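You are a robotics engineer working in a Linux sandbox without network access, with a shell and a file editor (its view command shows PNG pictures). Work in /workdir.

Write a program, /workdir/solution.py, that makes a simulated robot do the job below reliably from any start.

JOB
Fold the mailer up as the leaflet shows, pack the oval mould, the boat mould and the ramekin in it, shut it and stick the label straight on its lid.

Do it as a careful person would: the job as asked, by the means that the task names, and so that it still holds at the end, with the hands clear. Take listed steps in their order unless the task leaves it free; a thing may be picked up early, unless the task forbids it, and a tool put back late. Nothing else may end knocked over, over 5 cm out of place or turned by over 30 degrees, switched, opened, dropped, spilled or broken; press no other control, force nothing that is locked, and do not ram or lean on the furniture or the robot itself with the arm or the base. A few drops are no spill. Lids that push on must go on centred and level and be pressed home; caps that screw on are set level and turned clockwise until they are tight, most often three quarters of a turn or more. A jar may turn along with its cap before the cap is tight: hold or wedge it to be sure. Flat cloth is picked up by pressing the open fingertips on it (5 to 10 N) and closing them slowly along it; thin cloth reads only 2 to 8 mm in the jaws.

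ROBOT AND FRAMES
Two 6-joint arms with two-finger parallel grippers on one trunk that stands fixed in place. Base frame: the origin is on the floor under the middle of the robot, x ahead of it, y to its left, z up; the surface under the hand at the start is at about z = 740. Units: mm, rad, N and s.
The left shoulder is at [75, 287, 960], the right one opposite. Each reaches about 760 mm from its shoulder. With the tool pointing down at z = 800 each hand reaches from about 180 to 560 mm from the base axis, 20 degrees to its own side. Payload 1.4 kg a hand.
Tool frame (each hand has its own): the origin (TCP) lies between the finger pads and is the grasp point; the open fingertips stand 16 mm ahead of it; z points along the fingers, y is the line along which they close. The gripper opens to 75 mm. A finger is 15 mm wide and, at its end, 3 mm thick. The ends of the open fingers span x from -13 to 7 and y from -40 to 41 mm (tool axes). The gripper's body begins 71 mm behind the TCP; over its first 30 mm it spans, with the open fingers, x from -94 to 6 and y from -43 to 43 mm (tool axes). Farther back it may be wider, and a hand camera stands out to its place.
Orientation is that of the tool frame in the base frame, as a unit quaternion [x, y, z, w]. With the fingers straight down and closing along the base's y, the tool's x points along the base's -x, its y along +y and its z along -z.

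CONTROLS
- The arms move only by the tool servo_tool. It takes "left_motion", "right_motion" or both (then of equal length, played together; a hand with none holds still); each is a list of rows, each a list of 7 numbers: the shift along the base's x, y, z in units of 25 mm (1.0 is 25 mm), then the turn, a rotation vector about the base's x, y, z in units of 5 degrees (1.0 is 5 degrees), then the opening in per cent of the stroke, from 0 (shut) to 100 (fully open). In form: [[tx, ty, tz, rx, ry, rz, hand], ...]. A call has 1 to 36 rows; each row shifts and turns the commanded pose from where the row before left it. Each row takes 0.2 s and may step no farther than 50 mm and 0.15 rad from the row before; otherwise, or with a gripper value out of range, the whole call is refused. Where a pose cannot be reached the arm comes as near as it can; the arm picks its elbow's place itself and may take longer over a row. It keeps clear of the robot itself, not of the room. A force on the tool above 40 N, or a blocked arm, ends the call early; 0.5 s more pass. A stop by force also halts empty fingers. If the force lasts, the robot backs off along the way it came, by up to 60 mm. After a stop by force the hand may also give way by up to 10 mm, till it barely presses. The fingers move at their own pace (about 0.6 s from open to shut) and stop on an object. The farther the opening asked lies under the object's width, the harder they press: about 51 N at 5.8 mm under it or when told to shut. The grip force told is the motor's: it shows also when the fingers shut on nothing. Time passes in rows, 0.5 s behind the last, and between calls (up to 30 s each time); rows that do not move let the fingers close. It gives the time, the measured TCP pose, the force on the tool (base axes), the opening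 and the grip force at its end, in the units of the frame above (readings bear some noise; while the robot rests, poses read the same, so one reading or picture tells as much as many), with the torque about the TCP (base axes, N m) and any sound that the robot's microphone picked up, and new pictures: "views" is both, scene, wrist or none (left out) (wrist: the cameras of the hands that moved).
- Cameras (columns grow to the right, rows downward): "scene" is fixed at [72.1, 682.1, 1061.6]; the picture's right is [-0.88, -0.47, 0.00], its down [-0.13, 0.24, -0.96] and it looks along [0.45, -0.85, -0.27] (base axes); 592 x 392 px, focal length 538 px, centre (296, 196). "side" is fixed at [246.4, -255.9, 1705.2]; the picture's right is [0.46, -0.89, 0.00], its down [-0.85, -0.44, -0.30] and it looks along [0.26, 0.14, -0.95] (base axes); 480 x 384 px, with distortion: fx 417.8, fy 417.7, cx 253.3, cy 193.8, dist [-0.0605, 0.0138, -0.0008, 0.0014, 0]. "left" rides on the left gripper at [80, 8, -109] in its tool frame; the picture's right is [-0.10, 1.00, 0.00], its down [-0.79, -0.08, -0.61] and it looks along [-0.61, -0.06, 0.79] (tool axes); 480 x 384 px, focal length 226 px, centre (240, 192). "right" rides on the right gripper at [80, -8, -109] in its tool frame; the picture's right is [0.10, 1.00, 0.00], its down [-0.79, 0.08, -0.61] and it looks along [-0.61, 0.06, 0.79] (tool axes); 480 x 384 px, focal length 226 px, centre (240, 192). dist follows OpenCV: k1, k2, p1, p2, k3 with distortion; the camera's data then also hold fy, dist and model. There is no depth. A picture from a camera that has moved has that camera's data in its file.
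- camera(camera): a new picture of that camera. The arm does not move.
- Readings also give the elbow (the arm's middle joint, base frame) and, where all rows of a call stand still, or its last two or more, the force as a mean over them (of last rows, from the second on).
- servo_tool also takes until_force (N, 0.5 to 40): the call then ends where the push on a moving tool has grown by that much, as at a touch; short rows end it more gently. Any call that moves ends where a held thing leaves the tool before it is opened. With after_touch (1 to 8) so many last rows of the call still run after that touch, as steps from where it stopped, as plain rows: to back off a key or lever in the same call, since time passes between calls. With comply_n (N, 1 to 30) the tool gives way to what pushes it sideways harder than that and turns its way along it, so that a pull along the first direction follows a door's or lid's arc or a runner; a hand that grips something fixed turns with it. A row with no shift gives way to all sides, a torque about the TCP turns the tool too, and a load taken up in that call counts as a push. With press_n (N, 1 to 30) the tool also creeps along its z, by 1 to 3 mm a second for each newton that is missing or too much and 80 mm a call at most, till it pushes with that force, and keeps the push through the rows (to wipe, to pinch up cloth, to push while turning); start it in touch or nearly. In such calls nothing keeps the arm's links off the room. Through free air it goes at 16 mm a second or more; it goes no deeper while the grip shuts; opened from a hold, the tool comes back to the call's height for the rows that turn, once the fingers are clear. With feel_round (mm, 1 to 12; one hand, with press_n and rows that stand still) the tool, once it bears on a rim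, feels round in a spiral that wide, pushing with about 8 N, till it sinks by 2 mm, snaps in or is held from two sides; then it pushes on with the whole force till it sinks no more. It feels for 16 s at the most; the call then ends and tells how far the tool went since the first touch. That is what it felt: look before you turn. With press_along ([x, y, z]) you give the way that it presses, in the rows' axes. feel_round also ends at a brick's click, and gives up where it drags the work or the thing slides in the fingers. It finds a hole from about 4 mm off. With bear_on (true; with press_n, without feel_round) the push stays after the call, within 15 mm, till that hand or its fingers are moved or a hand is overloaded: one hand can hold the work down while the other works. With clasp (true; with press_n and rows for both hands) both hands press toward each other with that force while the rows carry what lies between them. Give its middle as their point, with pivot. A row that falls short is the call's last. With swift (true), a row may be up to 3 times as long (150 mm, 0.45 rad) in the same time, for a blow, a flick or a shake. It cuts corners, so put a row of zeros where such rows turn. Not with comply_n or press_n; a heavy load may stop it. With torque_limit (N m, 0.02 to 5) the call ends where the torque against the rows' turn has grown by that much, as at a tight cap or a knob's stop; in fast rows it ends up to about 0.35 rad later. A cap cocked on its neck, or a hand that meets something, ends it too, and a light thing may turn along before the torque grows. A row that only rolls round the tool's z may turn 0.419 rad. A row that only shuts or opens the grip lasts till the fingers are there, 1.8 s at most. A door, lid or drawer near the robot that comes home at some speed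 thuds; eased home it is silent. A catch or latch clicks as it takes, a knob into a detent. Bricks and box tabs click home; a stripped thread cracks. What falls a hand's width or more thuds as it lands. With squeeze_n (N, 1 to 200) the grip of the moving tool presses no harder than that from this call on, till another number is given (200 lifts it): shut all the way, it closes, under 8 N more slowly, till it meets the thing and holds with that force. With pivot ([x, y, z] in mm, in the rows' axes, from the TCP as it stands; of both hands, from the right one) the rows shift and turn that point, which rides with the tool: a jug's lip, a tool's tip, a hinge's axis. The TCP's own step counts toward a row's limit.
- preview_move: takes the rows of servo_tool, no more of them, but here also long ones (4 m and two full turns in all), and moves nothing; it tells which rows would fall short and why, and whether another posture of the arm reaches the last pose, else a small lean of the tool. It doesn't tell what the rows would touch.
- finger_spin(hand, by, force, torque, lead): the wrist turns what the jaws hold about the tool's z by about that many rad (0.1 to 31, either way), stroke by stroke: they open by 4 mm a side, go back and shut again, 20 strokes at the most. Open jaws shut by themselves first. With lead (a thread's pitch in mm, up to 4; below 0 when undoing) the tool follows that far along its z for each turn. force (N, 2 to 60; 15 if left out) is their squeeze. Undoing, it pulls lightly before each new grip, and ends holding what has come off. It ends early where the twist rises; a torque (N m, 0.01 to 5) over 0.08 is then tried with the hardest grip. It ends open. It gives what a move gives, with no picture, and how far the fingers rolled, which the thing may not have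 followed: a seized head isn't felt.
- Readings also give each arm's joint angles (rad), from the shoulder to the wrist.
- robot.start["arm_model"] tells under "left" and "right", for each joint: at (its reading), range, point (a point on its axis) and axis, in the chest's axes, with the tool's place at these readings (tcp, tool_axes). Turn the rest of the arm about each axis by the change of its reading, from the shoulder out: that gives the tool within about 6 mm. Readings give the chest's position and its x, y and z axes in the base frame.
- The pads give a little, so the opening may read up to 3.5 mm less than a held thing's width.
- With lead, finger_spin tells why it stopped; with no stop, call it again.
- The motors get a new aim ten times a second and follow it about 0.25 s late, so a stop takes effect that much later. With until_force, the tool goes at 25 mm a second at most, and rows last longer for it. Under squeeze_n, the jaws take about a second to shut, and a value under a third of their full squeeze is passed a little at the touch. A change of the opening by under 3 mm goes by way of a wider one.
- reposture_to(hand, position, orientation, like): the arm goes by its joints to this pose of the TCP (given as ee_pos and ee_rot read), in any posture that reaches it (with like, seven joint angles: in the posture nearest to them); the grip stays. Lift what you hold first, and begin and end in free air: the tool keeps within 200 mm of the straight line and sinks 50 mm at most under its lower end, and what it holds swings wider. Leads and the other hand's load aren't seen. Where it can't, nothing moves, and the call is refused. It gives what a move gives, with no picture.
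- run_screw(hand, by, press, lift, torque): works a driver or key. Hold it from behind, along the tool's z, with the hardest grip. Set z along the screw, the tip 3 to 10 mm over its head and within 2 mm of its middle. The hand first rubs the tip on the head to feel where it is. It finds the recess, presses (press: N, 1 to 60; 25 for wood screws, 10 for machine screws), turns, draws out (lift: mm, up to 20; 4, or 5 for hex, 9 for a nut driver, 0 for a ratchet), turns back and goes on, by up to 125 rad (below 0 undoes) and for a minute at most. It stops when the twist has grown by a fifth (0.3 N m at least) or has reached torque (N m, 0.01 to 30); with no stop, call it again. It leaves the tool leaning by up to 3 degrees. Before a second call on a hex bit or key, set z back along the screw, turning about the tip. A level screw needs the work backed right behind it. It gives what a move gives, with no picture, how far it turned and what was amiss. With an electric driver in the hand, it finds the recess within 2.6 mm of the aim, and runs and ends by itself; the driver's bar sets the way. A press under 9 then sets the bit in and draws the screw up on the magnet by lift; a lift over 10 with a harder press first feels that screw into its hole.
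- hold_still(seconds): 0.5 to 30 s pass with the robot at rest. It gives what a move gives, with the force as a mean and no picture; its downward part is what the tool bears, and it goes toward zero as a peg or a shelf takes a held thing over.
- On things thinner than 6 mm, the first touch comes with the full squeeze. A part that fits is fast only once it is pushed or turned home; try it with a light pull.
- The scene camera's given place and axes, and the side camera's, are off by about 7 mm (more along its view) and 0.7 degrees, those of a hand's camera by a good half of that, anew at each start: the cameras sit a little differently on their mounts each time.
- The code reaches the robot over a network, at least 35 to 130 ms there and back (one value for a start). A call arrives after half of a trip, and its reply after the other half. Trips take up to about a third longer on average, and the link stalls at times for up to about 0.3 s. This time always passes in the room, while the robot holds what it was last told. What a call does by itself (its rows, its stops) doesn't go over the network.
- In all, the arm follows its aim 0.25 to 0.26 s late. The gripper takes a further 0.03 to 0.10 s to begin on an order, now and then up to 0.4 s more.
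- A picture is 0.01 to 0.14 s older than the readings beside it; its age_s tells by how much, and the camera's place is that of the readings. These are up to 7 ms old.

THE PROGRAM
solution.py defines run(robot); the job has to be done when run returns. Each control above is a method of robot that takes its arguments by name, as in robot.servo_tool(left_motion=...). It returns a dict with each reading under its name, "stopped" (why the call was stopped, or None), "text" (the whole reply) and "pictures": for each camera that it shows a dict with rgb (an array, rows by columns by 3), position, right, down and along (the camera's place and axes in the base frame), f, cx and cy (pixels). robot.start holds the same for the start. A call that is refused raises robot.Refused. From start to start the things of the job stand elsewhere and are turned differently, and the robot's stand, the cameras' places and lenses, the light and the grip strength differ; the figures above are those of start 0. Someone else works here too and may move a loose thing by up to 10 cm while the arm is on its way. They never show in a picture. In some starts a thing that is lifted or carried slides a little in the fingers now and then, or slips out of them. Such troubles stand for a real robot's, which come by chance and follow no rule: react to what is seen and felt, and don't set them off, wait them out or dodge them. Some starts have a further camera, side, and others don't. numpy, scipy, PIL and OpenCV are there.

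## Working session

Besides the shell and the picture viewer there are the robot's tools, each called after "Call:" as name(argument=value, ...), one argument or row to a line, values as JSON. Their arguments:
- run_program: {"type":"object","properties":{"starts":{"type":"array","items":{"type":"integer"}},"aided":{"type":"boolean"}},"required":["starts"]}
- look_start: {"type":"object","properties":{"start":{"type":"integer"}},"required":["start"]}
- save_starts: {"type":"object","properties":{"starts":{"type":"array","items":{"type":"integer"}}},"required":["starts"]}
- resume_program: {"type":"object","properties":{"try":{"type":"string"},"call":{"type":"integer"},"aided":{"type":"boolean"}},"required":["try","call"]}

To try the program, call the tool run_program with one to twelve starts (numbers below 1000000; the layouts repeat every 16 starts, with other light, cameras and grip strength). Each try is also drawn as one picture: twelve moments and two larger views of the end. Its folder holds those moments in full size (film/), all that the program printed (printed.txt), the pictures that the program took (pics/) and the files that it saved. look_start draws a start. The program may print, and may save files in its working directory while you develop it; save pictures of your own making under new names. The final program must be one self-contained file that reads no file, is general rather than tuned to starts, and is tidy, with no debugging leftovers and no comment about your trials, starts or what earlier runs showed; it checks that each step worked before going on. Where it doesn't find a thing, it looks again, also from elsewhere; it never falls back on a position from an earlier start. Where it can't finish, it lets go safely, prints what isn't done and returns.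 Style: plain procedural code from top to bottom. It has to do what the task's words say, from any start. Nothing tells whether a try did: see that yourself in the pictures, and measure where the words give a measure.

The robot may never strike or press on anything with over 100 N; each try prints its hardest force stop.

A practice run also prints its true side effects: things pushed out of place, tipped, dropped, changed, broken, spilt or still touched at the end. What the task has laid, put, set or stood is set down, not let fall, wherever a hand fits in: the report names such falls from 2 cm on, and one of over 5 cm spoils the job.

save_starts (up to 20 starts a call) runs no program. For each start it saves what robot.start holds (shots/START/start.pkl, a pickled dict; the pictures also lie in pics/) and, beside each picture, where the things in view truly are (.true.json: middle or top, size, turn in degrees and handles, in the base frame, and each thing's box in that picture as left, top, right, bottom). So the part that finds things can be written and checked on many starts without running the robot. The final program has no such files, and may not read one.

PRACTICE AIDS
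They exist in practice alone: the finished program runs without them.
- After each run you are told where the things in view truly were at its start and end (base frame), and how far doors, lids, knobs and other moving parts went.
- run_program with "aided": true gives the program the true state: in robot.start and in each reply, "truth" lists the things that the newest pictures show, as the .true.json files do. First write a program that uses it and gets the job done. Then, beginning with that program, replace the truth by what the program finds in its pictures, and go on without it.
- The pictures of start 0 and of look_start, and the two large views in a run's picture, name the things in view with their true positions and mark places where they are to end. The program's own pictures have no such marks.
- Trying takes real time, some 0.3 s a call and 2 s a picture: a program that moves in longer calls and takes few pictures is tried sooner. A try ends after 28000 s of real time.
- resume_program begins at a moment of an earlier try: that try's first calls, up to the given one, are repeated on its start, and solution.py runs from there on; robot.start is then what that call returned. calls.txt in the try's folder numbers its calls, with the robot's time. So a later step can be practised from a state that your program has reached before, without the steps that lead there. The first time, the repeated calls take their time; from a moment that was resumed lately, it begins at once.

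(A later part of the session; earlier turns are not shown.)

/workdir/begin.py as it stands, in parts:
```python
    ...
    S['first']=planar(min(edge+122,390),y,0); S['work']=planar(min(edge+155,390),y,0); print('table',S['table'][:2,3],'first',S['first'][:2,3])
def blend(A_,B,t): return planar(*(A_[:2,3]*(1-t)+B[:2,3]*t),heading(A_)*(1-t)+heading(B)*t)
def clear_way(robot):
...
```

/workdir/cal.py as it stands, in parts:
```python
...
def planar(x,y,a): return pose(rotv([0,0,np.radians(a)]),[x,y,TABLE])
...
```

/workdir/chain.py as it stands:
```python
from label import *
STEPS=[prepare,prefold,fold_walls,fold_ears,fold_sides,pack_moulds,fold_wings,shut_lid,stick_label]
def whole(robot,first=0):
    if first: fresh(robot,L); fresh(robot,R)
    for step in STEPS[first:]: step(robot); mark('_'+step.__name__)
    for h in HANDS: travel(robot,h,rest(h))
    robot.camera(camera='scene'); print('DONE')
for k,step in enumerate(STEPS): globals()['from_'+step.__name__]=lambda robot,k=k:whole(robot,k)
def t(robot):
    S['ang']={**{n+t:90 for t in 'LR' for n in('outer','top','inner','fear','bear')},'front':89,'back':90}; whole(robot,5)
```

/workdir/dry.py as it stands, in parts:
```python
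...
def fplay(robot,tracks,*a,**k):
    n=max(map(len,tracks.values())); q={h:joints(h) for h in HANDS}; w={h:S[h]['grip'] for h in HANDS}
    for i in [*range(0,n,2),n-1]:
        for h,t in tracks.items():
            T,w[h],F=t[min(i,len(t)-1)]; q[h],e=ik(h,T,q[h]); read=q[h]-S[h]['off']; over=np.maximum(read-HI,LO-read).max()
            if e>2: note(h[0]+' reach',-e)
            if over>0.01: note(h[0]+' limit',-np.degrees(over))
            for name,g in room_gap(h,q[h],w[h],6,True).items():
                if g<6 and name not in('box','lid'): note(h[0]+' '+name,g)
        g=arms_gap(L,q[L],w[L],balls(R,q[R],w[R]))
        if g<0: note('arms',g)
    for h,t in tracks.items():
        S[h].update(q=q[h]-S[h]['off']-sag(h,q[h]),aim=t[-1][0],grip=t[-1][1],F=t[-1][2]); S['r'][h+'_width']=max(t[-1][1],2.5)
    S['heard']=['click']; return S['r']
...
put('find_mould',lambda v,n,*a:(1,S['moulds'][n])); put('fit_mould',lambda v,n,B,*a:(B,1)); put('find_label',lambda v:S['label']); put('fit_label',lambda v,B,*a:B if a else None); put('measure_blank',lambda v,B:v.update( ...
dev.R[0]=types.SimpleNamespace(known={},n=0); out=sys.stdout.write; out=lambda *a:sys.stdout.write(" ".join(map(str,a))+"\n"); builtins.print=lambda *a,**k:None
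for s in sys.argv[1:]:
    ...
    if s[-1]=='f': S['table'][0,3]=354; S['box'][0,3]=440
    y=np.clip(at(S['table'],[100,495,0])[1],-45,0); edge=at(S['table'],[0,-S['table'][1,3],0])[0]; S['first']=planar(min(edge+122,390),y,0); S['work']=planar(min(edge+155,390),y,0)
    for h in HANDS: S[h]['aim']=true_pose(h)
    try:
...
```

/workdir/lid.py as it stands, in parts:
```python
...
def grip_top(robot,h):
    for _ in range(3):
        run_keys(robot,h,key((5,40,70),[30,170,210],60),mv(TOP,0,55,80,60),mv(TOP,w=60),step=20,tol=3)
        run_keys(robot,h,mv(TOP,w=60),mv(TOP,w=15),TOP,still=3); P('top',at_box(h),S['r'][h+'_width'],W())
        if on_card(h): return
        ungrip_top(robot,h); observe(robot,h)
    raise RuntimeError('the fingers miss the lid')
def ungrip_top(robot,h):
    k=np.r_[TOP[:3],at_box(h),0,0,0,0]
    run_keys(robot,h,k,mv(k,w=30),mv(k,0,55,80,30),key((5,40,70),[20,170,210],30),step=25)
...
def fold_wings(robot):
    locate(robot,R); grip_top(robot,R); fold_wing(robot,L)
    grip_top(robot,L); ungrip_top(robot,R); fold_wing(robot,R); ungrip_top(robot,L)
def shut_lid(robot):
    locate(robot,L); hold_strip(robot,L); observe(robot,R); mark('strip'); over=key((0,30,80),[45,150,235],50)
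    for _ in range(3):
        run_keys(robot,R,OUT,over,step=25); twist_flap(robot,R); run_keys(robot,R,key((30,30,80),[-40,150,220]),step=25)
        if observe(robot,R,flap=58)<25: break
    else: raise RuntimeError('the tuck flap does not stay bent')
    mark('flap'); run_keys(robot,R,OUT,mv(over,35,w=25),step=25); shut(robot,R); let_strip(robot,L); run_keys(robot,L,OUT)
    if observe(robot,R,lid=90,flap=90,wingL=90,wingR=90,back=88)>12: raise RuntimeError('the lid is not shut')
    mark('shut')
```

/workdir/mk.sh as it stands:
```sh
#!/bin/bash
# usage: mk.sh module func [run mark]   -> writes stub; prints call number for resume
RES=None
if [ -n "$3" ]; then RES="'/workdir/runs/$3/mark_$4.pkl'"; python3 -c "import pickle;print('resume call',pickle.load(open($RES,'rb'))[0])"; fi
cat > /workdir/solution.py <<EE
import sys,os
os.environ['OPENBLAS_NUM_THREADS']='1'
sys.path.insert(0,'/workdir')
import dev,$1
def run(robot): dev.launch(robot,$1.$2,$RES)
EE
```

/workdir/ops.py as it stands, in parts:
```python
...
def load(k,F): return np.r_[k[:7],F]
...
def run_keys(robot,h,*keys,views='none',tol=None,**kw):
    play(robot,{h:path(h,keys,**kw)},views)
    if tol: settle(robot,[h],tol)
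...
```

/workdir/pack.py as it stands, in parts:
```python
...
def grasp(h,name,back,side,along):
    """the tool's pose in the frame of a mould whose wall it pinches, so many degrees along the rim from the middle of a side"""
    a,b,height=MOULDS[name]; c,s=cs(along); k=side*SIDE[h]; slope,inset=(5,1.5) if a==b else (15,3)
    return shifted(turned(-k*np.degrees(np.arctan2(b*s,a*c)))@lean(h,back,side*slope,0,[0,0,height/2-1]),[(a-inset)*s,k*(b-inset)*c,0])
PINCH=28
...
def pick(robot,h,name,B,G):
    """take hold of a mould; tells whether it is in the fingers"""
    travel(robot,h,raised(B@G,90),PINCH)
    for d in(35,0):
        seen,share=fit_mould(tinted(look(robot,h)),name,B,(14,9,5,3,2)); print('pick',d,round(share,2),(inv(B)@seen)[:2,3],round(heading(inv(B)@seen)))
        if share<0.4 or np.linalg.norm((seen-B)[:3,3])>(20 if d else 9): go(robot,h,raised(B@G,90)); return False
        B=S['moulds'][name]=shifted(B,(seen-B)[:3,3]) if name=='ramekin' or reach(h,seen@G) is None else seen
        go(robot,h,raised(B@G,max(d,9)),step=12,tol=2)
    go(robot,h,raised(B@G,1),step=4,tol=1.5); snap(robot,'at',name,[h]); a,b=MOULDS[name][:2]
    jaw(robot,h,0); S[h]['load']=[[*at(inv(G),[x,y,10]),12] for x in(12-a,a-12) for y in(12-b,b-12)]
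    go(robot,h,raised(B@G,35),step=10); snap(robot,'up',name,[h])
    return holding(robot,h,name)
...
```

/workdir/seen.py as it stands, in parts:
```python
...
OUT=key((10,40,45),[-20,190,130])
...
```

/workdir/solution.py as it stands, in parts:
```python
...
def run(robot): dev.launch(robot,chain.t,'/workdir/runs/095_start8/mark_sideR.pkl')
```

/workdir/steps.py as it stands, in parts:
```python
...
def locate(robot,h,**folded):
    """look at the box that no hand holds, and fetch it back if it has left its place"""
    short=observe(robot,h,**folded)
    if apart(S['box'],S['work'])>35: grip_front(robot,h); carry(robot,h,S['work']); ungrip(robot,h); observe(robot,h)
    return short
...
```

```bash
cd /workdir && sed -i "s/; builtins.print=lambda \*a,\*\*k:None/; put('print',lambda *a,**k:None)/; s/^MODS=.*; REP={}/MODS=[sys.modules[n] for n in 'chain core room begin seen pack label lid steps pre ops cal find'.split()]; REP={}/" dry.py && python3 -u dry.py 8 2>&1 | tail -8; python3 -c "
import pickle; s=pickle.load(open('pics/S8.pkl','rb')); print(s.keys(), s.get('left',{}).keys())"
```

```text
                                ~~~~~~~~~^^^
  File "/workdir/core.py", line 27, in true_pose
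    def true_pose(h): return fk(h,joints(h))[0]
                                  ~~~~~~^^^
  File "/workdir/core.py", line 26, in joints
    s=S[h]; return s['q']+s['off']+sag(h,s['q'])
                   ~^^^^^
KeyError: 'q'
dict_keys(['left', 'right', 'box', 'table', 'bare', 'label', 'moulds']) dict_keys(['off'])
```

```bash
cd /workdir && sed -i "s/^    for h in HANDS: S\[h\]\['aim'\]=true_pose(h)/    S['r']={h+'_width':75 for h in HANDS}\n    for h in HANDS: S[h].update(q=reach(h,rest(h))-S[h]['off'],grip=75,F=np.zeros(3),aim=rest(h))/" dry.py && time (OPENBLAS_NUM_THREADS=1 python3 -u dry.py 8 0 9f > d1.txt 2>&1 &  OPENBLAS_NUM_THREADS=1 python3 -u dry.py 12 15 3 > d2.txt 2>&1; wait); cat d1.txt d2.txt | cut -c1-1500
```

```text
e
    tuck(robot,h,0)
    ~~~~^^^^^^^^^^^
  File "/workdir/steps.py", line 98, in tuck
    log('tuck'); k=key((40,0,0),[0,84.8,25],15); w=9.7; width=S['r'][h+'_width']
    ~~~^^^^^^^^
  File "/workdir/steps.py", line 96, in <lambda>
    S['heard']=[]; log=lambda n:P(n,at_box(h,-1),S['r'][h+'_width'],S['r'][h+'_grip_force'],S['heard'],A(h[0].upper()+'top',h[0].upper()+'inner'))
                                                                    ~~~~~~^^^^^^^^^^^^^^^^^
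KeyError: 'left_grip_force'

== 8 202 -39 11 park:l table -2; fold_back:r leaflet 1; sweep_ear:r feeder 1; sweep_ear:arms -11; roll_side:arms -3; tuck:arms -2
e
    tuck(robot,h,0)
    ~~~~^^^^^^^^^^^
  File "/workdir/steps.py", line 98, in tuck
    log('tuck'); k=key((40,0,0),[0,84.8,25],15); w=9.7; width=S['r'][h+'_width']
    ~~~^^^^^^^^
  File "/workdir/steps.py", line 96, in <lambda>
    S['heard']=[]; log=lambda n:P(n,at_box(h,-1),S['r'][h+'_width'],S['r'][h+'_grip_force'],S['heard'],A(h[0].upper()+'top',h[0].upper()+'inner'))
                                                                    ~~~~~~^^^^^^^^^^^^^^^^^
KeyError: 'left_grip_force'

== 0 258 0 12 park:l table -2; sweep_ear:arms -11; roll_side:arms -3; tuck:arms -2
e
    tuck(robot,h,0)
    ~~~~^^^^^^^^^^^
  File "/workdir/steps.py", line 98, in tuck
    log('tuck'); k=key((40,0,0),[0,84.8,25],15); w=9.7; width=S['r'][h+'_width']
    ~~~^^^^^^^^
  File "/workdir/steps.py", line 96, in <lambda>
    S['heard']=[]; log=lambda n:P(n,at_box(h,-1),S['r'][h+'_width'],S['r'][h+'_grip_force'],S['heard'],A(h[0].upper()+'top',h[0].upper()+'inner'))
                                                                    ~~~~~~^^^^^^^^^^^^^^^^^
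KeyError: 'left_grip_force'

== 9f 357 -45 8 park:l table -2; sweep_ear:arms -11; roll_side:arms -3; tuck:arms -2
e
    tuck(robot,h,0)
    ~~~~^^^^^^^^^^^
  File "/workdir/steps.py", line 98, in tuck
    log('tuck'); k=key((40,0,0),[0,84.8,25],15); w=9.7; width=S['r'][h+'_width']
    ~~~^^^^^^^^
  File "/workdir/steps.py", line 96, in <lambda>
    S['heard']=[]; log=lambda n:P(n,at_box(h,-1),S['r'][h+'_width'],S['r'][h+'_grip_force'],S['heard'],A(h[0].upper()+'top',h[0].upper()+'inner'))
                                                                    ~~~~~~^^^^^^^^^^^^^^^^^
KeyError: 'left_grip_force'

== 12 297 0 13 park:l table -2; park:r table -2; sweep_ear:arms -11; roll_side:arms -3; tuck:arms -2
e
    tuck(robot,h,0)
    ~~~~^^^^^^^^^^^
  File "/workdir/steps.py", line 98, in tuck
    log('tuck'); k=key((40,0,0),[0,84.8,25],15); w=9.7; width=S['r'][h+'_width']
    ~~~^^^^^^^^
  File "/workdir/steps.py", line 96, in <lambda>
    S['heard']=[]; log=lambda n:P(n,at_box(h,-1),S['r'][h+'_width'],S['r'][h+'_grip_force'],S['heard'],A(h[0].upper()+'top',h[0].upper()+'inner'))
                                                                    ~~~~~~^^^^^^^^^^^^^^^^^
KeyError: 'left_grip_force'

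== 15 190 0 7 park:l table -2; drag:l stand -6; touch_edge:l stand -2; lift_base:l stand -2; prefold:l stand 5; fold_back:r leaflet 4; sweep_ear:r feeder -19; sweep_ear:arms -11; roll_side:arms -3; tuck:arms -2
e
    tuck(robot,h,0)
    ~~~~^^^^^^^^^^^
  File "/workdir/steps.py", line 98, in tuck
    log('tuck'); k=key((40,0,0),[0,84.8,25],15); w=9.7; width=S['r'][h+'_width']
    ~~~^^^^^^^^
  File "/workdir/steps.py", line 96, in <lambda>
    S['heard']=[]; log=lambda n:P(n,at_box(h,-1),S['r'][h+'_width'],S['r'][h+'_grip_force'],S['heard'],A(h[0].upper()+'top',h[0].upper()+'inner'))
                                                                    ~~~~~~^^^^^^^^^^^^^^^^^
KeyError: 'left_grip_force'

== 3 243 -45 14 park:l table -2; sweep_ear:arms -11; roll_side:arms -3; tuck:arms -2
real	0m34.856s
user	1m3.067s
sys	0m0.388s
```

```bash
cd /workdir && sed -i "s/S\['r'\]={h+'_width':75 for h in HANDS}/S['r']={h+k:75 for h in HANDS for k in('_width','_grip_force','_ft_force')}/" dry.py && sed -i "s/                if g<6 and name not in('box','lid'): note(h\[0\]+' '+name,g)/&\n                if g<-5 and name=='feeder' and 'V' in sys.argv[0]+__import__('os').environ.get('V',''): out(who(),at(inv(S['box'])@T,TIP).round(),g,S['label'][:3,3].round(),round(heading(S['label'])),S['table'][:2,3].round())/" dry.py && sed -i 's/\[0,0,height\/2-1\]/[0,0,height\/2+0.5]/; s/go(robot,h,raised(B@G,1),step=4/go(robot,h,B@G,step=4/' pack.py && time (OPENBLAS_NUM_THREADS=1 python3 -u dry.py 8 0 9f 4 > d1.txt 2>&1 &  V=V OPENBLAS_NUM_THREADS=1 python3 -u dry.py 12 15 3 6 > d2.txt 2>&1; wait); cat d1.txt d2.txt | cut -c1-1000
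```

```text
== 8 202 -39 25 park:l table -2; fold_back:r leaflet 1; sweep_ear:r feeder 1; sweep_ear:arms -11; roll_side:arms -4; tuck:arms -2; park:r table -2; stow:r table 2; stow:l table 1; grip_top:arms -22; ungrip_top:arms -22; shut_lid:r reach -2; take_label:r feeder -2
== 0 258 0 30 park:l table -2; sweep_ear:arms -11; roll_side:arms -3; tuck:arms -2; stow:r table 2; stow:l table 1; grip_top:arms -22; ungrip_top:arms -22; take_label:r feeder -2
== 9f 357 -45 27 park:l table -2; sweep_ear:arms -11; roll_side:arms -4; tuck:arms -2; stow:r table 2; stow:l table 1; grip_top:arms -22; ungrip_top:arms -22; shut_lid:r reach -4; take_label:r feeder -2
== 4 307 -2 25 park:l table -2; sweep_ear:arms -11; roll_side:arms -4; tuck:arms -2; stow:r table 2; stow:l table 1; grip_top:arms -22; ungrip_top:arms -22; take_label:r feeder -2
== 12 297 0 26 park:l table -2; park:r table -2; sweep_ear:arms -11; roll_side:arms -3; tuck:arms -2; stow:r table 2; stow:l table 1; grip_top:arms -22; ungrip_top:arms -22; take_label:r feeder -2
sweep_ear [  75. -112.   16.] -10 [ 443. -286.  814.] 8 [ 198. -482.]
sweep_ear [  64. -118.   17.] -16 [ 443. -286.  814.] 8 [ 198. -482.]
sweep_ear [  51. -120.   18.] -19 [ 443. -286.  814.] 8 [ 198. -482.]
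sweep_ear [  39. -117.   18.] -13 [ 443. -286.  814.] 8 [ 198. -482.]
creep [ 39. -68. 106.] -7 [ 443. -286.  814.] 8 [ 198. -482.]
creep [ 39. -68. 106.] -7 [ 443. -286.  814.] 8 [ 198. -482.]
creep [ 40. -62. 106.] -9 [ 443. -286.  814.] 8 [ 198. -482.]
bend_wing [ 40. -62. 106.] -9 [ 443. -286.  814.] 8 [ 198. -482.]
== 15 190 0 20 park:l table -2; drag:l stand -6; touch_edge:l stand -2; lift_base:l stand -2; prefold:l stand 5; fold_back:r leaflet 4; sweep_ear:r feeder -19; sweep_ear:arms -11; roll_side:arms -3; tuck:arms -2; stow:r table 2; stow:l table 1; grip_top:arms -22; ungrip_top:arms -22; creep:r feeder -9; bend_wing:r feeder -9; take_label:r feeder -2
== 3 243 -45 30 park:l table -2; sweep_ear:arms -11; roll_side:arms -4; tuck:arms -2; stow:r table 2; stow:l table 1; grip_top:arms -22; ungrip_top:arms -22; shut_lid:r reach -4; take_label:r feeder -2
== 6 249 -44 35 park:l table -2; sweep_ear:arms -11; roll_side:arms -4; tuck:arms -2; park:r table -2; stow:r table 2; stow:l table 1; grip_top:arms -22; ungrip_top:arms -22; shut_lid:r reach -4; take_label:r feeder -2
real	1m52.804s
user	3m36.084s
sys	0m0.641s
```

```bash
cd /workdir && python3 - <<'EE'
s=open('begin.py').read()
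a=s.index("    y=np.clip(at(S['table']"); b=s.index('def blend')
s=s[:a]+'''    choose_places()
def choose_places():
    """where the blank is first bent and where it is folded: clear of the neighbour, the feeder and the leaflet"""
    y=max(np.clip(at(S['table'],[100,495,0])[1],-45,0),S['label'][1,3]+325); edge=at(S['table'],[0,-S['table'][1,3],0])[0]
    S['first']=planar(min(edge+122,390),y,0); S['work']=planar(min(edge+155,390),y,0); print('table',S['table'][:2,3],'first',S['first'][:2,3])
'''+s[b:]
open('begin.py','w').write(s)
s=open('dry.py').read()
a=s.index("    y=np.clip"); b=s.index("    S['r']={h+k"); s=s[:a]+"    choose_places(); edge=S['table'][0,3]; y=S['work'][1,3]\n"+s[b:]; open('dry.py','w').write(s)
s=open('lid.py').read()
s=s.replace("grip_top(robot,L); ungrip_top(robot,R); fold_wing","ungrip_top(robot,R); run_keys(robot,R,OUT); locate(robot,L); grip_top(robot,L); fold_wing").replace("over=key((0,30,80)","over=key((10,35,80)")
open('lid.py','w').write(s)
EE
OPENBLAS_NUM_THREADS=1 python3 -u dry.py 15 | cut -c1-700; ./mk.sh chain whole
```

```text
== 15 198 39 22 park:l table -2; drag:l stand -6; touch_edge:l stand -2; lift_base:l stand -2; prefold:l stand 5; fold_back:r leaflet 3; sweep_ear:arms -11; roll_side:arms -4; tuck:arms -2; stow:r table 2; stow:l table 1; take_label:r feeder -2; lay_label:r reach -13; lay_label:arms -3
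```

Call:
run_program(
  starts=[0,9,11,12,15],
  aided=true,
)

```text
start 0: the program ran to its end; ended at 1092 s after 647 calls; force stops 0; side effects: none; picture: runs/097_start0/film.png
truly, at the start (base frame, mm): mailer middle [385.0, -49.0, 741.0], turned -116.0 degrees; oval mould middle [408.0, -349.0, 749.0], turned 83.0 degrees; mailer inside top [389.0, -50.0, 743.0], turned -116.0 degrees; boat mould middle [366.0, 231.0, 748.0], turned 139.0 degrees; ramekin middle [589.0, 131.0, 751.0], turned 111.0 degrees; label middle [522.0, -366.0, 815.0], turned -82.0 degrees; mailer right wall top middle [319.0, -183.0, 741.0], turned to -0.0 degrees (shut 90.0, open 0.0); mailer right inner wall middle [305.0, -211.0, 741.0], turned to -0.0 degrees (shut 90.0, open 0.0); mailer right outer wall middle [333.0, -154.0, 741.0], turned to -0.0 degrees (shut 90.0, open 0.0); mailer right back ear middle [408.0, -180.0, 741.0], turned to 0.0 degrees (shut 90.0, open 0.0); mailer right front ear middle [267.0, -110.0, 741.0], turned to -0.0 degrees (shut 90.0, open 0.0); mailer right lid wing middle [485.0, -208.0, 741.0], turned to 0.0 degrees (shut 90.0, open 0.0); mailer back wall middle [457.0, -85.0, 741.0], turned to -0.0 degrees (shut 90.0, open 0.0); mailer left front ear middle [362.0, 83.0, 741.0], turned to -0.0 degrees (shut 90.0, open 0.0); mailer front wall middle [313.0, -13.0, 741.0], turned to 0.0 degrees (shut 90.0, open 0.0); mailer lid middle [528.0, -120.0, 741.0], turned to -0.0 degrees (shut 90.0, open 0.0)
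truly, at the end (base frame, mm): mailer middle [391.0, 4.0, 741.0], turned -92.0 degrees; oval mould middle [385.0, 47.0, 752.0], turned 95.0 degrees; mailer inside top [395.0, 4.0, 743.0], turned -92.0 degrees; ramekin middle [408.0, -1.0, 754.0], turned 64.0 degrees; label middle [389.0, -13.0, 799.0], turned -94.0 degrees; mailer right wall top middle [388.0, -81.0, 799.0], turned to 92.5 degrees (shut 90.0, open 0.0); mailer front wall middle [337.0, 6.0, 770.0], turned to 84.6 degrees (shut 90.0, open 0.0); mailer tuck flap middle [342.0, 5.0, 769.0], turned to 88.1 degrees (shut 90.0, open 0.0); mailer lid middle [391.0, 4.0, 797.0], turned to 91.3 degrees (shut 90.0, open 0.0); mailer right front ear middle [357.0, -80.0, 771.0], turned to 89.4 degrees (shut 90.0, open 0.0); mailer right lid wing middle [389.0, -72.0, 776.0], turned to 92.3 degrees (shut 90.0, open 0.0); mailer right inner wall middle [388.0, -77.0, 771.0], turned to 86.8 degrees (shut 90.0, open 0.0); mailer right outer wall middle [388.0, -85.0, 771.0], turned to 89.5 degrees (shut 90.0, open 0.0); mailer back wall middle [442.0, 2.0, 771.0], turned to 91.3 degrees (shut 90.0, open 0.0); mailer left wall top middle [394.0, 89.0, 799.0], turned to 93.3 degrees (shut 90.0, open 0.0); mailer left front ear middle [362.0, 90.0, 771.0], turned to 89.4 degrees (shut 90.0, open 0.0)
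truly, parts that move: mailer right wall top turns from 90 (shut) to 0 (open) degrees: -0 at the start, -0 to 97.9 on the way, 92.5 at the end; mailer right inner wall turns from 90 (shut) to 0 (open) degrees: -0 at the start, -0 to 108.7 on the way, 86.8 at the end; mailer right outer wall turns from 90 (shut) to 0 (open) degrees: -0 at the start, -0 to 90.4 on the way, 89.5 at the end; mailer right back ear turns from 90 (shut) to 0 (open) degrees: 0 at the start, -73.6 to 172 on the way, 89.5 at the end; mailer right front ear turns from 90 (shut) to 0 (open) degrees: -0 at the start, -78.9 to 164.3 on the way, 89.4 at the end; mailer right lid wing turns from 90 (shut) to 0 (open) degrees: 0 at the start, -1.3 to 172 on the way, 92.3 at the end; mailer back wall turns from 90 (shut) to 0 (open) degrees: -0 at the start, -0 to 162.2 on the way, 91.3 at the end; mailer left front ear turns from 90 (shut) to 0 (open) degrees: -0 at the start, -78.9 to 162.9 on the way, 89.4 at the end

start 9: the program ran to its end; ended at 359 s after 202 calls; force stops 1, the hardest at 40 N; side effects: sb box left side is still touched; picture: runs/097_start9/film.png
truly, at the start (base frame, mm): mailer middle [419.0, -167.0, 741.0], turned -55.0 degrees; oval mould middle [400.0, -396.0, 749.0], turned -60.0 degrees; mailer inside top [422.0, -165.0, 743.0], turned -55.0 degrees; boat mould middle [394.0, 113.0, 748.0], turned -74.0 degrees; ramekin middle [522.0, 109.0, 751.0], turned -141.0 degrees; label middle [581.0, -469.0, 815.0], turned -108.0 degrees; mailer left inner wall middle [315.0, -18.0, 741.0], turned to -0.0 degrees (shut 90.0, open 0.0); mailer left wall top middle [333.0, -44.0, 741.0], turned to -0.0 degrees (shut 90.0, open 0.0); mailer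 front wall middle [353.0, -213.0, 741.0], turned to 0.0 degrees (shut 90.0, open 0.0); mailer left outer wall middle [352.0, -70.0, 741.0], turned to -0.0 degrees (shut 90.0, open 0.0); mailer left front ear middle [292.0, -124.0, 741.0], turned to -0.0 degrees (shut 90.0, open 0.0); mailer right front ear middle [415.0, -300.0, 741.0], turned to -0.0 degrees (shut 90.0, open 0.0); mailer left back ear middle [423.0, -34.0, 741.0], turned to 0.0 degrees (shut 90.0, open 0.0); mailer right outer wall middle [486.0, -264.0, 741.0], turned to -0.0 degrees (shut 90.0, open 0.0); mailer right wall top middle [504.0, -290.0, 741.0], turned to -0.0 degrees (shut 90.0, open 0.0); mailer left lid wing middle [494.0, 5.0, 741.0], turned to 0.0 degrees (shut 90.0, open 0.0)
truly, at the end (base frame, mm): mailer middle [465.0, -39.0, 742.0], turned -85.0 degrees; oval mould middle [400.0, -396.0, 749.0], turned -60.0 degrees; mailer inside top [469.0, -39.0, 743.0], turned -85.0 degrees; boat mould middle [512.0, 190.0, 748.0], turned -74.0 degrees; ramekin middle [546.0, 121.0, 751.0], turned -140.0 degrees; label middle [581.0, -469.0, 815.0], turned -108.0 degrees; mailer left wall top middle [454.0, 110.0, 741.0], turned to 2.7 degrees (shut 90.0, open 0.0); mailer left outer wall middle [456.0, 78.0, 741.0], turned to -0.2 degrees (shut 90.0, open 0.0); mailer left inner wall middle [451.0, 142.0, 743.0], turned to -0.0 degrees (shut 90.0, open 0.0); mailer left front ear middle [379.0, 62.0, 748.0], turned to 1.4 degrees (shut 90.0, open 0.0); mailer left back ear middle [519.0, 73.0, 767.0], turned to -7.8 degrees (shut 90.0, open 0.0); mailer left lid wing middle [484.0, 61.0, 827.0], turned to 1.1 degrees (shut 90.0, open 0.0); fluted gold cup middle [444.0, 250.0, 753.0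], turned -128.0 degrees; plain silver cup middle [368.0, 250.0, 753.0], turned -128.0 degrees; mailer front wall middle [386.0, -45.0, 748.0], turned to 12.4 degrees (shut 90.0, open 0.0); mailer back wall middle [525.0, -34.0, 770.0], turned to 74.4 degrees (shut 90.0, open 0.0)
truly, parts that move: mailer left inner wall turns from 90 (shut) to 0 (open) degrees: -0 at the start, -0 to -0 on the way, -0 at the end; mailer left wall top turns from 90 (shut) to 0 (open) degrees: -0 at the start, -0 to 4.3 on the way, 2.7 at the end; mailer front wall turns from 90 (shut) to 0 (open) degrees: 0 at the start, 0 to 75.9 on the way, 12.4 at the end; mailer left outer wall turns from 90 (shut) to 0 (open) degrees: -0 at the start, -0.2 to 8.1 on the way, -0.2 at the end; mailer left front ear turns from 90 (shut) to 0 (open) degrees: -0 at the start, -0 to 7.5 on the way, 1.4 at the end; mailer right front ear turns from 90 (shut) to 0 (open) degrees: -0 at the start, -5.4 to 0.1 on the way, -1.1 at the end; mailer left back ear turns from 90 (shut) to 0 (open) degrees: 0 at the start, -37.2 to 1.4 on the way, -7.8 at the end; mailer right outer wall turns from 90 (shut) to 0 (open) degrees: -0 at the start, -3.1 to 1 on the way, -0.7 at the end

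start 11: the program ran to its end; ended at 634 s after 369 calls; force stops 3, the hardest at 46 N; side effects: sb box front is still touched; picture: runs/097_start11/film.png
truly, at the start (base frame, mm): mailer middle [427.0, -25.0, 741.0], turned -90.0 degrees; oval mould middle [450.0, -374.0, 749.0], turned -26.0 degrees; mailer inside top [431.0, -25.0, 743.0], turned -90.0 degrees; boat mould middle [470.0, 304.0, 748.0], turned 167.0 degrees; ramekin middle [577.0, 300.0, 751.0], turned 129.0 degrees; label middle [524.0, -355.0, 815.0], turned -90.0 degrees; mailer right front ear middle [348.0, -132.0, 741.0], turned to -0.0 degrees (shut 90.0, open 0.0); mailer left front ear middle [348.0, 83.0, 741.0], turned to -0.0 degrees (shut 90.0, open 0.0); mailer right wall top middle [427.0, -174.0, 741.0], turned to -0.0 degrees (shut 90.0, open 0.0); mailer right outer wall middle [427.0, -142.0, 741.0], turned to -0.0 degrees (shut 90.0, open 0.0); mailer right inner wall middle [427.0, -206.0, 741.0], turned to -0.0 degrees (shut 90.0, open 0.0); mailer left wall top middle [427.0, 125.0, 741.0], turned to -0.0 degrees (shut 90.0, open 0.0); mailer left outer wall middle [427.0, 93.0, 741.0], turned to -0.0 degrees (shut 90.0, open 0.0); mailer left inner wall middle [427.0, 157.0, 741.0], turned to -0.0 degrees (shut 90.0, open 0.0); mailer front wall middle [347.0, -24.0, 741.0], turned to -0.0 degrees (shut 90.0, open 0.0); mailer right back ear middle [506.0, -132.0, 741.0], turned to 0.0 degrees (shut 90.0, open 0.0)
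truly, at the end (base frame, mm): mailer middle [385.0, 13.0, 743.0], turned -88.0 degrees; oval mould middle [450.0, -374.0, 749.0], turned -26.0 degrees; mailer inside top [389.0, 13.0, 745.0], turned -88.0 degrees; boat mould middle [470.0, 304.0, 748.0], turned 167.0 degrees; ramekin middle [577.0, 300.0, 751.0], turned 129.0 degrees; label middle [524.0, -355.0, 815.0], turned -90.0 degrees; mailer right front ear middle [352.0, -89.0, 769.0], turned to 44.2 degrees (shut 90.0, open 0.0); mailer front wall middle [333.0, 11.0, 769.0], turned to 92.2 degrees (shut 90.0, open 0.0); mailer left lid wing middle [442.0, 113.0, 853.0], turned to -0.6 degrees (shut 90.0, open 0.0); mailer left front ear middle [353.0, 98.0, 768.0], turned to 86.4 degrees (shut 90.0, open 0.0); mailer left back ear middle [414.0, 99.0, 775.0], turned to 90.3 degrees (shut 90.0, open 0.0); mailer left inner wall middle [379.0, 148.0, 788.0], turned to 19.1 degrees (shut 90.0, open 0.0); mailer right outer wall middle [389.0, -105.0, 744.0], turned to 0.3 degrees (shut 90.0, open 0.0); mailer right back ear middle [419.0, -71.0, 775.0], turned to 89.7 degrees (shut 90.0, open 0.0); mailer lid middle [445.0, 15.0, 853.0], turned to -0.0 degrees (shut 90.0, open 0.0); mailer left outer wall middle [381.0, 130.0, 749.0], turned to 12.1 degrees (shut 90.0, open 0.0)
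truly, parts that move: mailer right front ear turns from 90 (shut) to 0 (open) degrees: -0 at the start, -3 to 85.8 on the way, 44.2 at the end; mailer left front ear turns from 90 (shut) to 0 (open) degrees: -0 at the start, -3 to 164 on the way, 86.4 at the end; mailer right wall top turns from 90 (shut) to 0 (open) degrees: -0 at the start, -0 to 9 on the way, 1 at the end; mailer right outer wall turns from 90 (shut) to 0 (open) degrees: -0 at the start, -0 to 7.7 on the way, 0.3 at the end; mailer right inner wall turns from 90 (shut) to 0 (open) degrees: -0 at the start, -0.1 to 1.5 on the way, 1.5 at the end; mailer left wall top turns from 90 (shut) to 0 (open) degrees: -0 at the start, -0 to 141.2 on the way, 78.3 at the end; mailer left outer wall turns from 90 (shut) to 0 (open) degrees: -0 at the start, -0.8 to 90.5 on the way, 12.1 at the end; mailer left inner wall turns from 90 (shut) to 0 (open) degrees: -0 at the start, -0 to 40.3 on the way, 19.1 at the end

start 12: the program ran to its end; ended at 727 s after 437 calls; force stops 0; side effects: sb box front is still touched; picture: runs/097_start12/film.png
truly, at the start (base frame, mm): mailer middle [437.0, 12.0, 741.0], turned -60.0 degrees; oval mould middle [419.0, -245.0, 749.0], turned -64.0 degrees; mailer inside top [440.0, 14.0, 743.0], turned -60.0 degrees; boat mould middle [356.0, 181.0, 751.0], turned 27.0 degrees; ramekin middle [585.0, 287.0, 751.0], turned -96.0 degrees; label middle [516.0, -356.0, 815.0], turned -82.0 degrees; mailer left inner wall middle [347.0, 169.0, 741.0], turned to 0.0 degrees (shut 90.0, open 0.0); mailer left wall top middle [363.0, 142.0, 741.0], turned to -0.0 degrees (shut 90.0, open 0.0); mailer left front ear middle [315.0, 66.0, 742.0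], turned to -0.0 degrees (shut 90.0, open 0.0); mailer left outer wall middle [379.0, 114.0, 741.0], turned to -0.0 degrees (shut 90.0, open 0.0); mailer right front ear middle [422.0, -121.0, 741.0], turned to -0.0 degrees (shut 90.0, open 0.0); mailer front wall middle [367.0, -28.0, 741.0], turned to -0.0 degrees (shut 90.0, open 0.0); mailer left back ear middle [452.0, 144.0, 741.0], turned to 0.0 degrees (shut 90.0, open 0.0); mailer right outer wall middle [495.0, -90.0, 741.0], turned to -0.0 degrees (shut 90.0, open 0.0); mailer back wall middle [507.0, 52.0, 741.0], turned to -0.0 degrees (shut 90.0, open 0.0); mailer right wall top middle [511.0, -118.0, 741.0], turned to 0.0 degrees (shut 90.0, open 0.0)
truly, at the end (base frame, mm): mailer middle [410.0, -11.0, 743.0], turned -93.0 degrees; oval mould middle [387.0, -321.0, 749.0], turned -158.0 degrees; mailer inside top [414.0, -11.0, 744.0], turned -93.0 degrees; boat mould middle [396.0, 254.0, 748.0], turned 84.0 degrees; ramekin middle [585.0, 287.0, 751.0], turned -96.0 degrees; label middle [516.0, -356.0, 815.0], turned -82.0 degrees; mailer right front ear middle [353.0, -114.0, 772.0], turned to 4.0 degrees (shut 90.0, open 0.0); mailer front wall middle [358.0, -7.0, 771.0], turned to 87.6 degrees (shut 90.0, open 0.0); mailer left lid wing middle [477.0, 85.0, 849.0], turned to -0.6 degrees (shut 90.0, open 0.0); mailer left back ear middle [447.0, 72.0, 771.0], turned to 90.0 degrees (shut 90.0, open 0.0); mailer right outer wall middle [403.0, -128.0, 744.0], turned to 0.5 degrees (shut 90.0, open 0.0); mailer right back ear middle [436.0, -97.0, 773.0], turned to 89.3 degrees (shut 90.0, open 0.0); mailer lid middle [471.0, -13.0, 850.0], turned to 0.2 degrees (shut 90.0, open 0.0); mailer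 left front ear middle [364.0, 100.0, 769.0], turned to -1.4 degrees (shut 90.0, open 0.0); mailer right wall top middle [401.0, -160.0, 745.0], turned to 1.1 degrees (shut 90.0, open 0.0); mailer left outer wall middle [417.0, 106.0, 742.0], turned to 1.0 degrees (shut 90.0, open 0.0)
truly, parts that move: mailer left inner wall turns from 90 (shut) to 0 (open) degrees: 0 at the start, -0.6 to 6.7 on the way, -0.5 at the end; mailer left wall top turns from 90 (shut) to 0 (open) degrees: -0 at the start, -0.2 to 27.9 on the way, 27.8 at the end; mailer left front ear turns from 90 (shut) to 0 (open) degrees: -0 at the start, -13.9 to 9.7 on the way, -1.4 at the end; mailer left outer wall turns from 90 (shut) to 0 (open) degrees: -0 at the start, -0.2 to 2.9 on the way, 1 at the end; mailer right front ear turns from 90 (shut) to 0 (open) degrees: -0 at the start, -13.9 to 16.9 on the way, 4 at the end; mailer front wall turns from 90 (shut) to 0 (open) degrees: -0 at the start, -0 to 141.5 on the way, 87.6 at the end; mailer left back ear turns from 90 (shut) to 0 (open) degrees: 0 at the start, -78.8 to 172 on the way, 90 at the end; mailer right outer wall turns from 90 (shut) to 0 (open) degrees: -0 at the start, -0 to 3.2 on the way, 0.5 at the end

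start 15: the program ran to its end; ended at 505 s after 315 calls; force stops 1, the hardest at 40 N; side effects: none; picture: runs/097_start15/film.png
truly, at the start (base frame, mm): mailer middle [325.0, -41.0, 741.0], turned -57.0 degrees; oval mould middle [366.0, -331.0, 749.0], turned 49.0 degrees; mailer inside top [329.0, -39.0, 743.0], turned -57.0 degrees; boat mould middle [436.0, 140.0, 751.0], turned -15.0 degrees; ramekin middle [321.0, 251.0, 751.0], turned 89.0 degrees; label middle [450.0, -294.0, 815.0], turned -83.0 degrees; mailer right front ear middle [318.0, -174.0, 742.0], turned to -0.0 degrees (shut 90.0, open 0.0); mailer right wall top middle [408.0, -166.0, 741.0], turned to -0.0 degrees (shut 90.0, open 0.0); mailer right outer wall middle [390.0, -139.0, 741.0], turned to -0.0 degrees (shut 90.0, open 0.0); mailer right inner wall middle [425.0, -192.0, 741.0], turned to -0.0 degrees (shut 90.0, open 0.0); mailer left outer wall middle [261.0, 57.0, 741.0], turned to 0.0 degrees (shut 90.0, open 0.0); mailer left wall top middle [243.0, 84.0, 741.0], turned to 0.0 degrees (shut 90.0, open 0.0); label feeder middle [495.0, -289.0, 777.0], turned -83.0 degrees; mailer left back ear middle [333.0, 92.0, 741.0], turned to 0.0 degrees (shut 90.0, open 0.0); mailer left inner wall middle [226.0, 111.0, 741.0], turned to 0.0 degrees (shut 90.0, open 0.0); mailer front wall middle [258.0, -85.0, 741.0], turned to -0.0 degrees (shut 90.0, open 0.0)
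truly, at the end (base frame, mm): mailer middle [298.0, 42.0, 742.0], turned -69.0 degrees; oval mould middle [366.0, -331.0, 749.0], turned 49.0 degrees; mailer inside top [302.0, 43.0, 743.0], turned -69.0 degrees; boat mould middle [505.0, 228.0, 748.0], turned 47.0 degrees; ramekin middle [267.0, 283.0, 751.0], turned 167.0 degrees; label middle [450.0, -294.0, 815.0], turned -83.0 degrees; mailer back wall middle [373.0, 71.0, 742.0], turned to -0.0 degrees (shut 90.0, open 0.0); mailer left back ear middle [333.0, 171.0, 742.0], turned to 0.1 degrees (shut 90.0, open 0.0); mailer left outer wall middle [255.0, 151.0, 742.0], turned to -0.0 degrees (shut 90.0, open 0.0); mailer lid middle [447.0, 100.0, 741.0], turned to 0.0 degrees (shut 90.0, open 0.0); mailer front wall middle [223.0, 13.0, 742.0], turned to 0.2 degrees (shut 90.0, open 0.0); mailer left wall top middle [244.0, 182.0, 742.0], turned to 0.0 degrees (shut 90.0, open 0.0); mailer right back ear middle [411.0, -30.0, 742.0], turned to 0.2 degrees (shut 90.0, open 0.0); mailer left lid wing middle [411.0, 191.0, 742.0], turned to 0.5 degrees (shut 90.0, open 0.0); mailer right outer wall middle [341.0, -68.0, 742.0], turned to -0.0 degrees (shut 90.0, open 0.0); mailer left front ear middle [185.0, 113.0, 742.0], turned to -0.0 degrees (shut 90.0, open 0.0)
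truly, parts that move: mailer right front ear turns from 90 (shut) to 0 (open) degrees: -0 at the start, -0 to 0.3 on the way, 0.3 at the end; mailer right wall top turns from 90 (shut) to 0 (open) degrees: -0 at the start, -0 to 1.3 on the way, 0.9 at the end; mailer right outer wall turns from 90 (shut) to 0 (open) degrees: -0 at the start, -0.1 to -0 on the way, -0 at the end; mailer right inner wall turns from 90 (shut) to 0 (open) degrees: -0 at the start, -0 to -0 on the way, -0 at the end; mailer left outer wall turns from 90 (shut) to 0 (open) degrees: 0 at the start, 0 to 0 on the way, -0 at the end; mailer left wall top turns from 90 (shut) to 0 (open) degrees: 0 at the start, 0 to 0 on the way, 0 at the end; mailer left back ear turns from 90 (shut) to 0 (open) degrees: 0 at the start, 0 to 0.1 on the way, 0.1 at the end; mailer left inner wall turns from 90 (shut) to 0 (open) degrees: 0 at the start, 0 to 0 on the way, 0 at the end
```

```bash
cd /workdir && cat > sum.sh <<'EE'
#!/bin/bash
# short summary of the newest run(s)
n=${1:-$(ls /workdir/runs | tail -1 | cut -c1-3)}
for d in /workdir/runs/${n}_*; do echo "== $(basename $d): $(grep ' MARK _' $d/out.txt | tail -1) | $(grep -h 'Error' $d/out.txt | tail -1 | cut -c1-100) | $(grep ' END' $d/out.txt) | stops $(grep -c 'STOP.*force' $d/out.txt) notes $(grep -c NOTE $d/out.txt)"; done
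EE
chmod +x sum.sh; ./sum.sh
```

```text
== 097_start0: 644 MARK _stick_label |  | 647 END real 1153 cpu 83 sim None | stops 0 notes 3
== 097_start11: 254 MARK _fold_ears | RuntimeError: the left side wall does not latch | 369 END real 727 cpu 49 sim 634.4 | stops 3 notes 1
== 097_start12: 321 MARK _fold_ears | RuntimeError: the left side wall does not latch | 437 END real 759 cpu 55 sim 726.7 | stops 0 notes 0
== 097_start15: 74 MARK _prepare | RuntimeError: out of reach | 315 END real 379 cpu 57 sim 505.2 | stops 1 notes 66
== 097_start9: 169 MARK _fold_walls | RuntimeError: the mailer is not to be seen | 202 END real 337 cpu 46 sim None | stops 1 notes 2
```

```bash
cd /workdir; ls; wc -l *.py | tail -40; ls runs | tail -8; ls runs/097_start0
```

```text
__pycache__
begin.py
cal.py
chain.py
core.py
d1.txt
d2.txt
dev.py
devlog.py
dry.py
find.py
kin.py
label.py
lid.py
mk.sh
mkstub.sh
mont.py
o.sh
old
ops.py
pack.py
pics
pre.py
replay.py
room.py
runs
seen.py
shots
solution.py
start0
steps.py
sum.sh
t1.py
t2.py
t3.py
t4.py
t5.py
t6.py
t7.py
t8.py
vis.py
viz.py
    52 begin.py
   160 cal.py
    10 chain.py
   118 core.py
    38 dev.py
    19 devlog.py
    44 dry.py
    95 find.py
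    38 kin.py
    49 label.py
   102 lid.py
    17 mont.py
    69 ops.py
   102 pack.py
    35 pre.py
    22 replay.py
    55 room.py
    60 seen.py
     5 solution.py
   151 steps.py
    11 t1.py
    15 t2.py
    27 t3.py
     6 t4.py
    17 t5.py
     9 t6.py
    16 t7.py
    13 t8.py
   100 vis.py
    97 viz.py
  1552 total
094_start8
095_start8
096_start8
097_start0
097_start11
097_start12
097_start15
097_start9
calls.txt
film
film.png
held.pkl
held.png
log.pkl
mark__fold_ears.pkl
mark__fold_sides.pkl
mark__fold_walls.pkl
mark__fold_wings.pkl
mark__pack_moulds.pkl
mark__prefold.pkl
mark__prepare.pkl
mark__shut_lid.pkl
mark__stick_label.pkl
mark_back.pkl
mark_bearL.pkl
mark_bearR.pkl
mark_boat.pkl
mark_cal.pkl
mark_clear.pkl
mark_end.pkl
mark_fearL.pkl
mark_fearR.pkl
mark_flap.pkl
mark_front.pkl
mark_label.pkl
mark_oval.pkl
mark_pre.pkl
mark_ramekin.pkl
mark_shut.pkl
mark_sideL.pkl
mark_sideR.pkl
mark_straight.pkl
mark_strip.pkl
mark_wingL.pkl
mark_wingR.pkl
obs126.pkl
obs148.pkl
obs172.pkl
obs181.pkl
obs189.pkl
obs201.pkl
obs207.pkl
obs214.pkl
obs224.pkl
obs233.pkl
obs243.pkl
obs250.pkl
obs259.pkl
obs269.pkl
obs302.pkl
obs309.pkl
obs317.pkl
obs337.pkl
obs345.pkl
obs369.pkl
obs386.pkl
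obs392.pkl
obs416.pkl
obs433.pkl
obs452.pkl
obs470.pkl
obs475.pkl
obs482.pkl
obs500.pkl
obs507.pkl
obs515.pkl
obs532.pkl
obs538.pkl
obs549.pkl
obs563.pkl
obs591.pkl
obs613.pkl
out.txt
pics
printed.txt
solution.py
stuck.pkl
stuck.png
```

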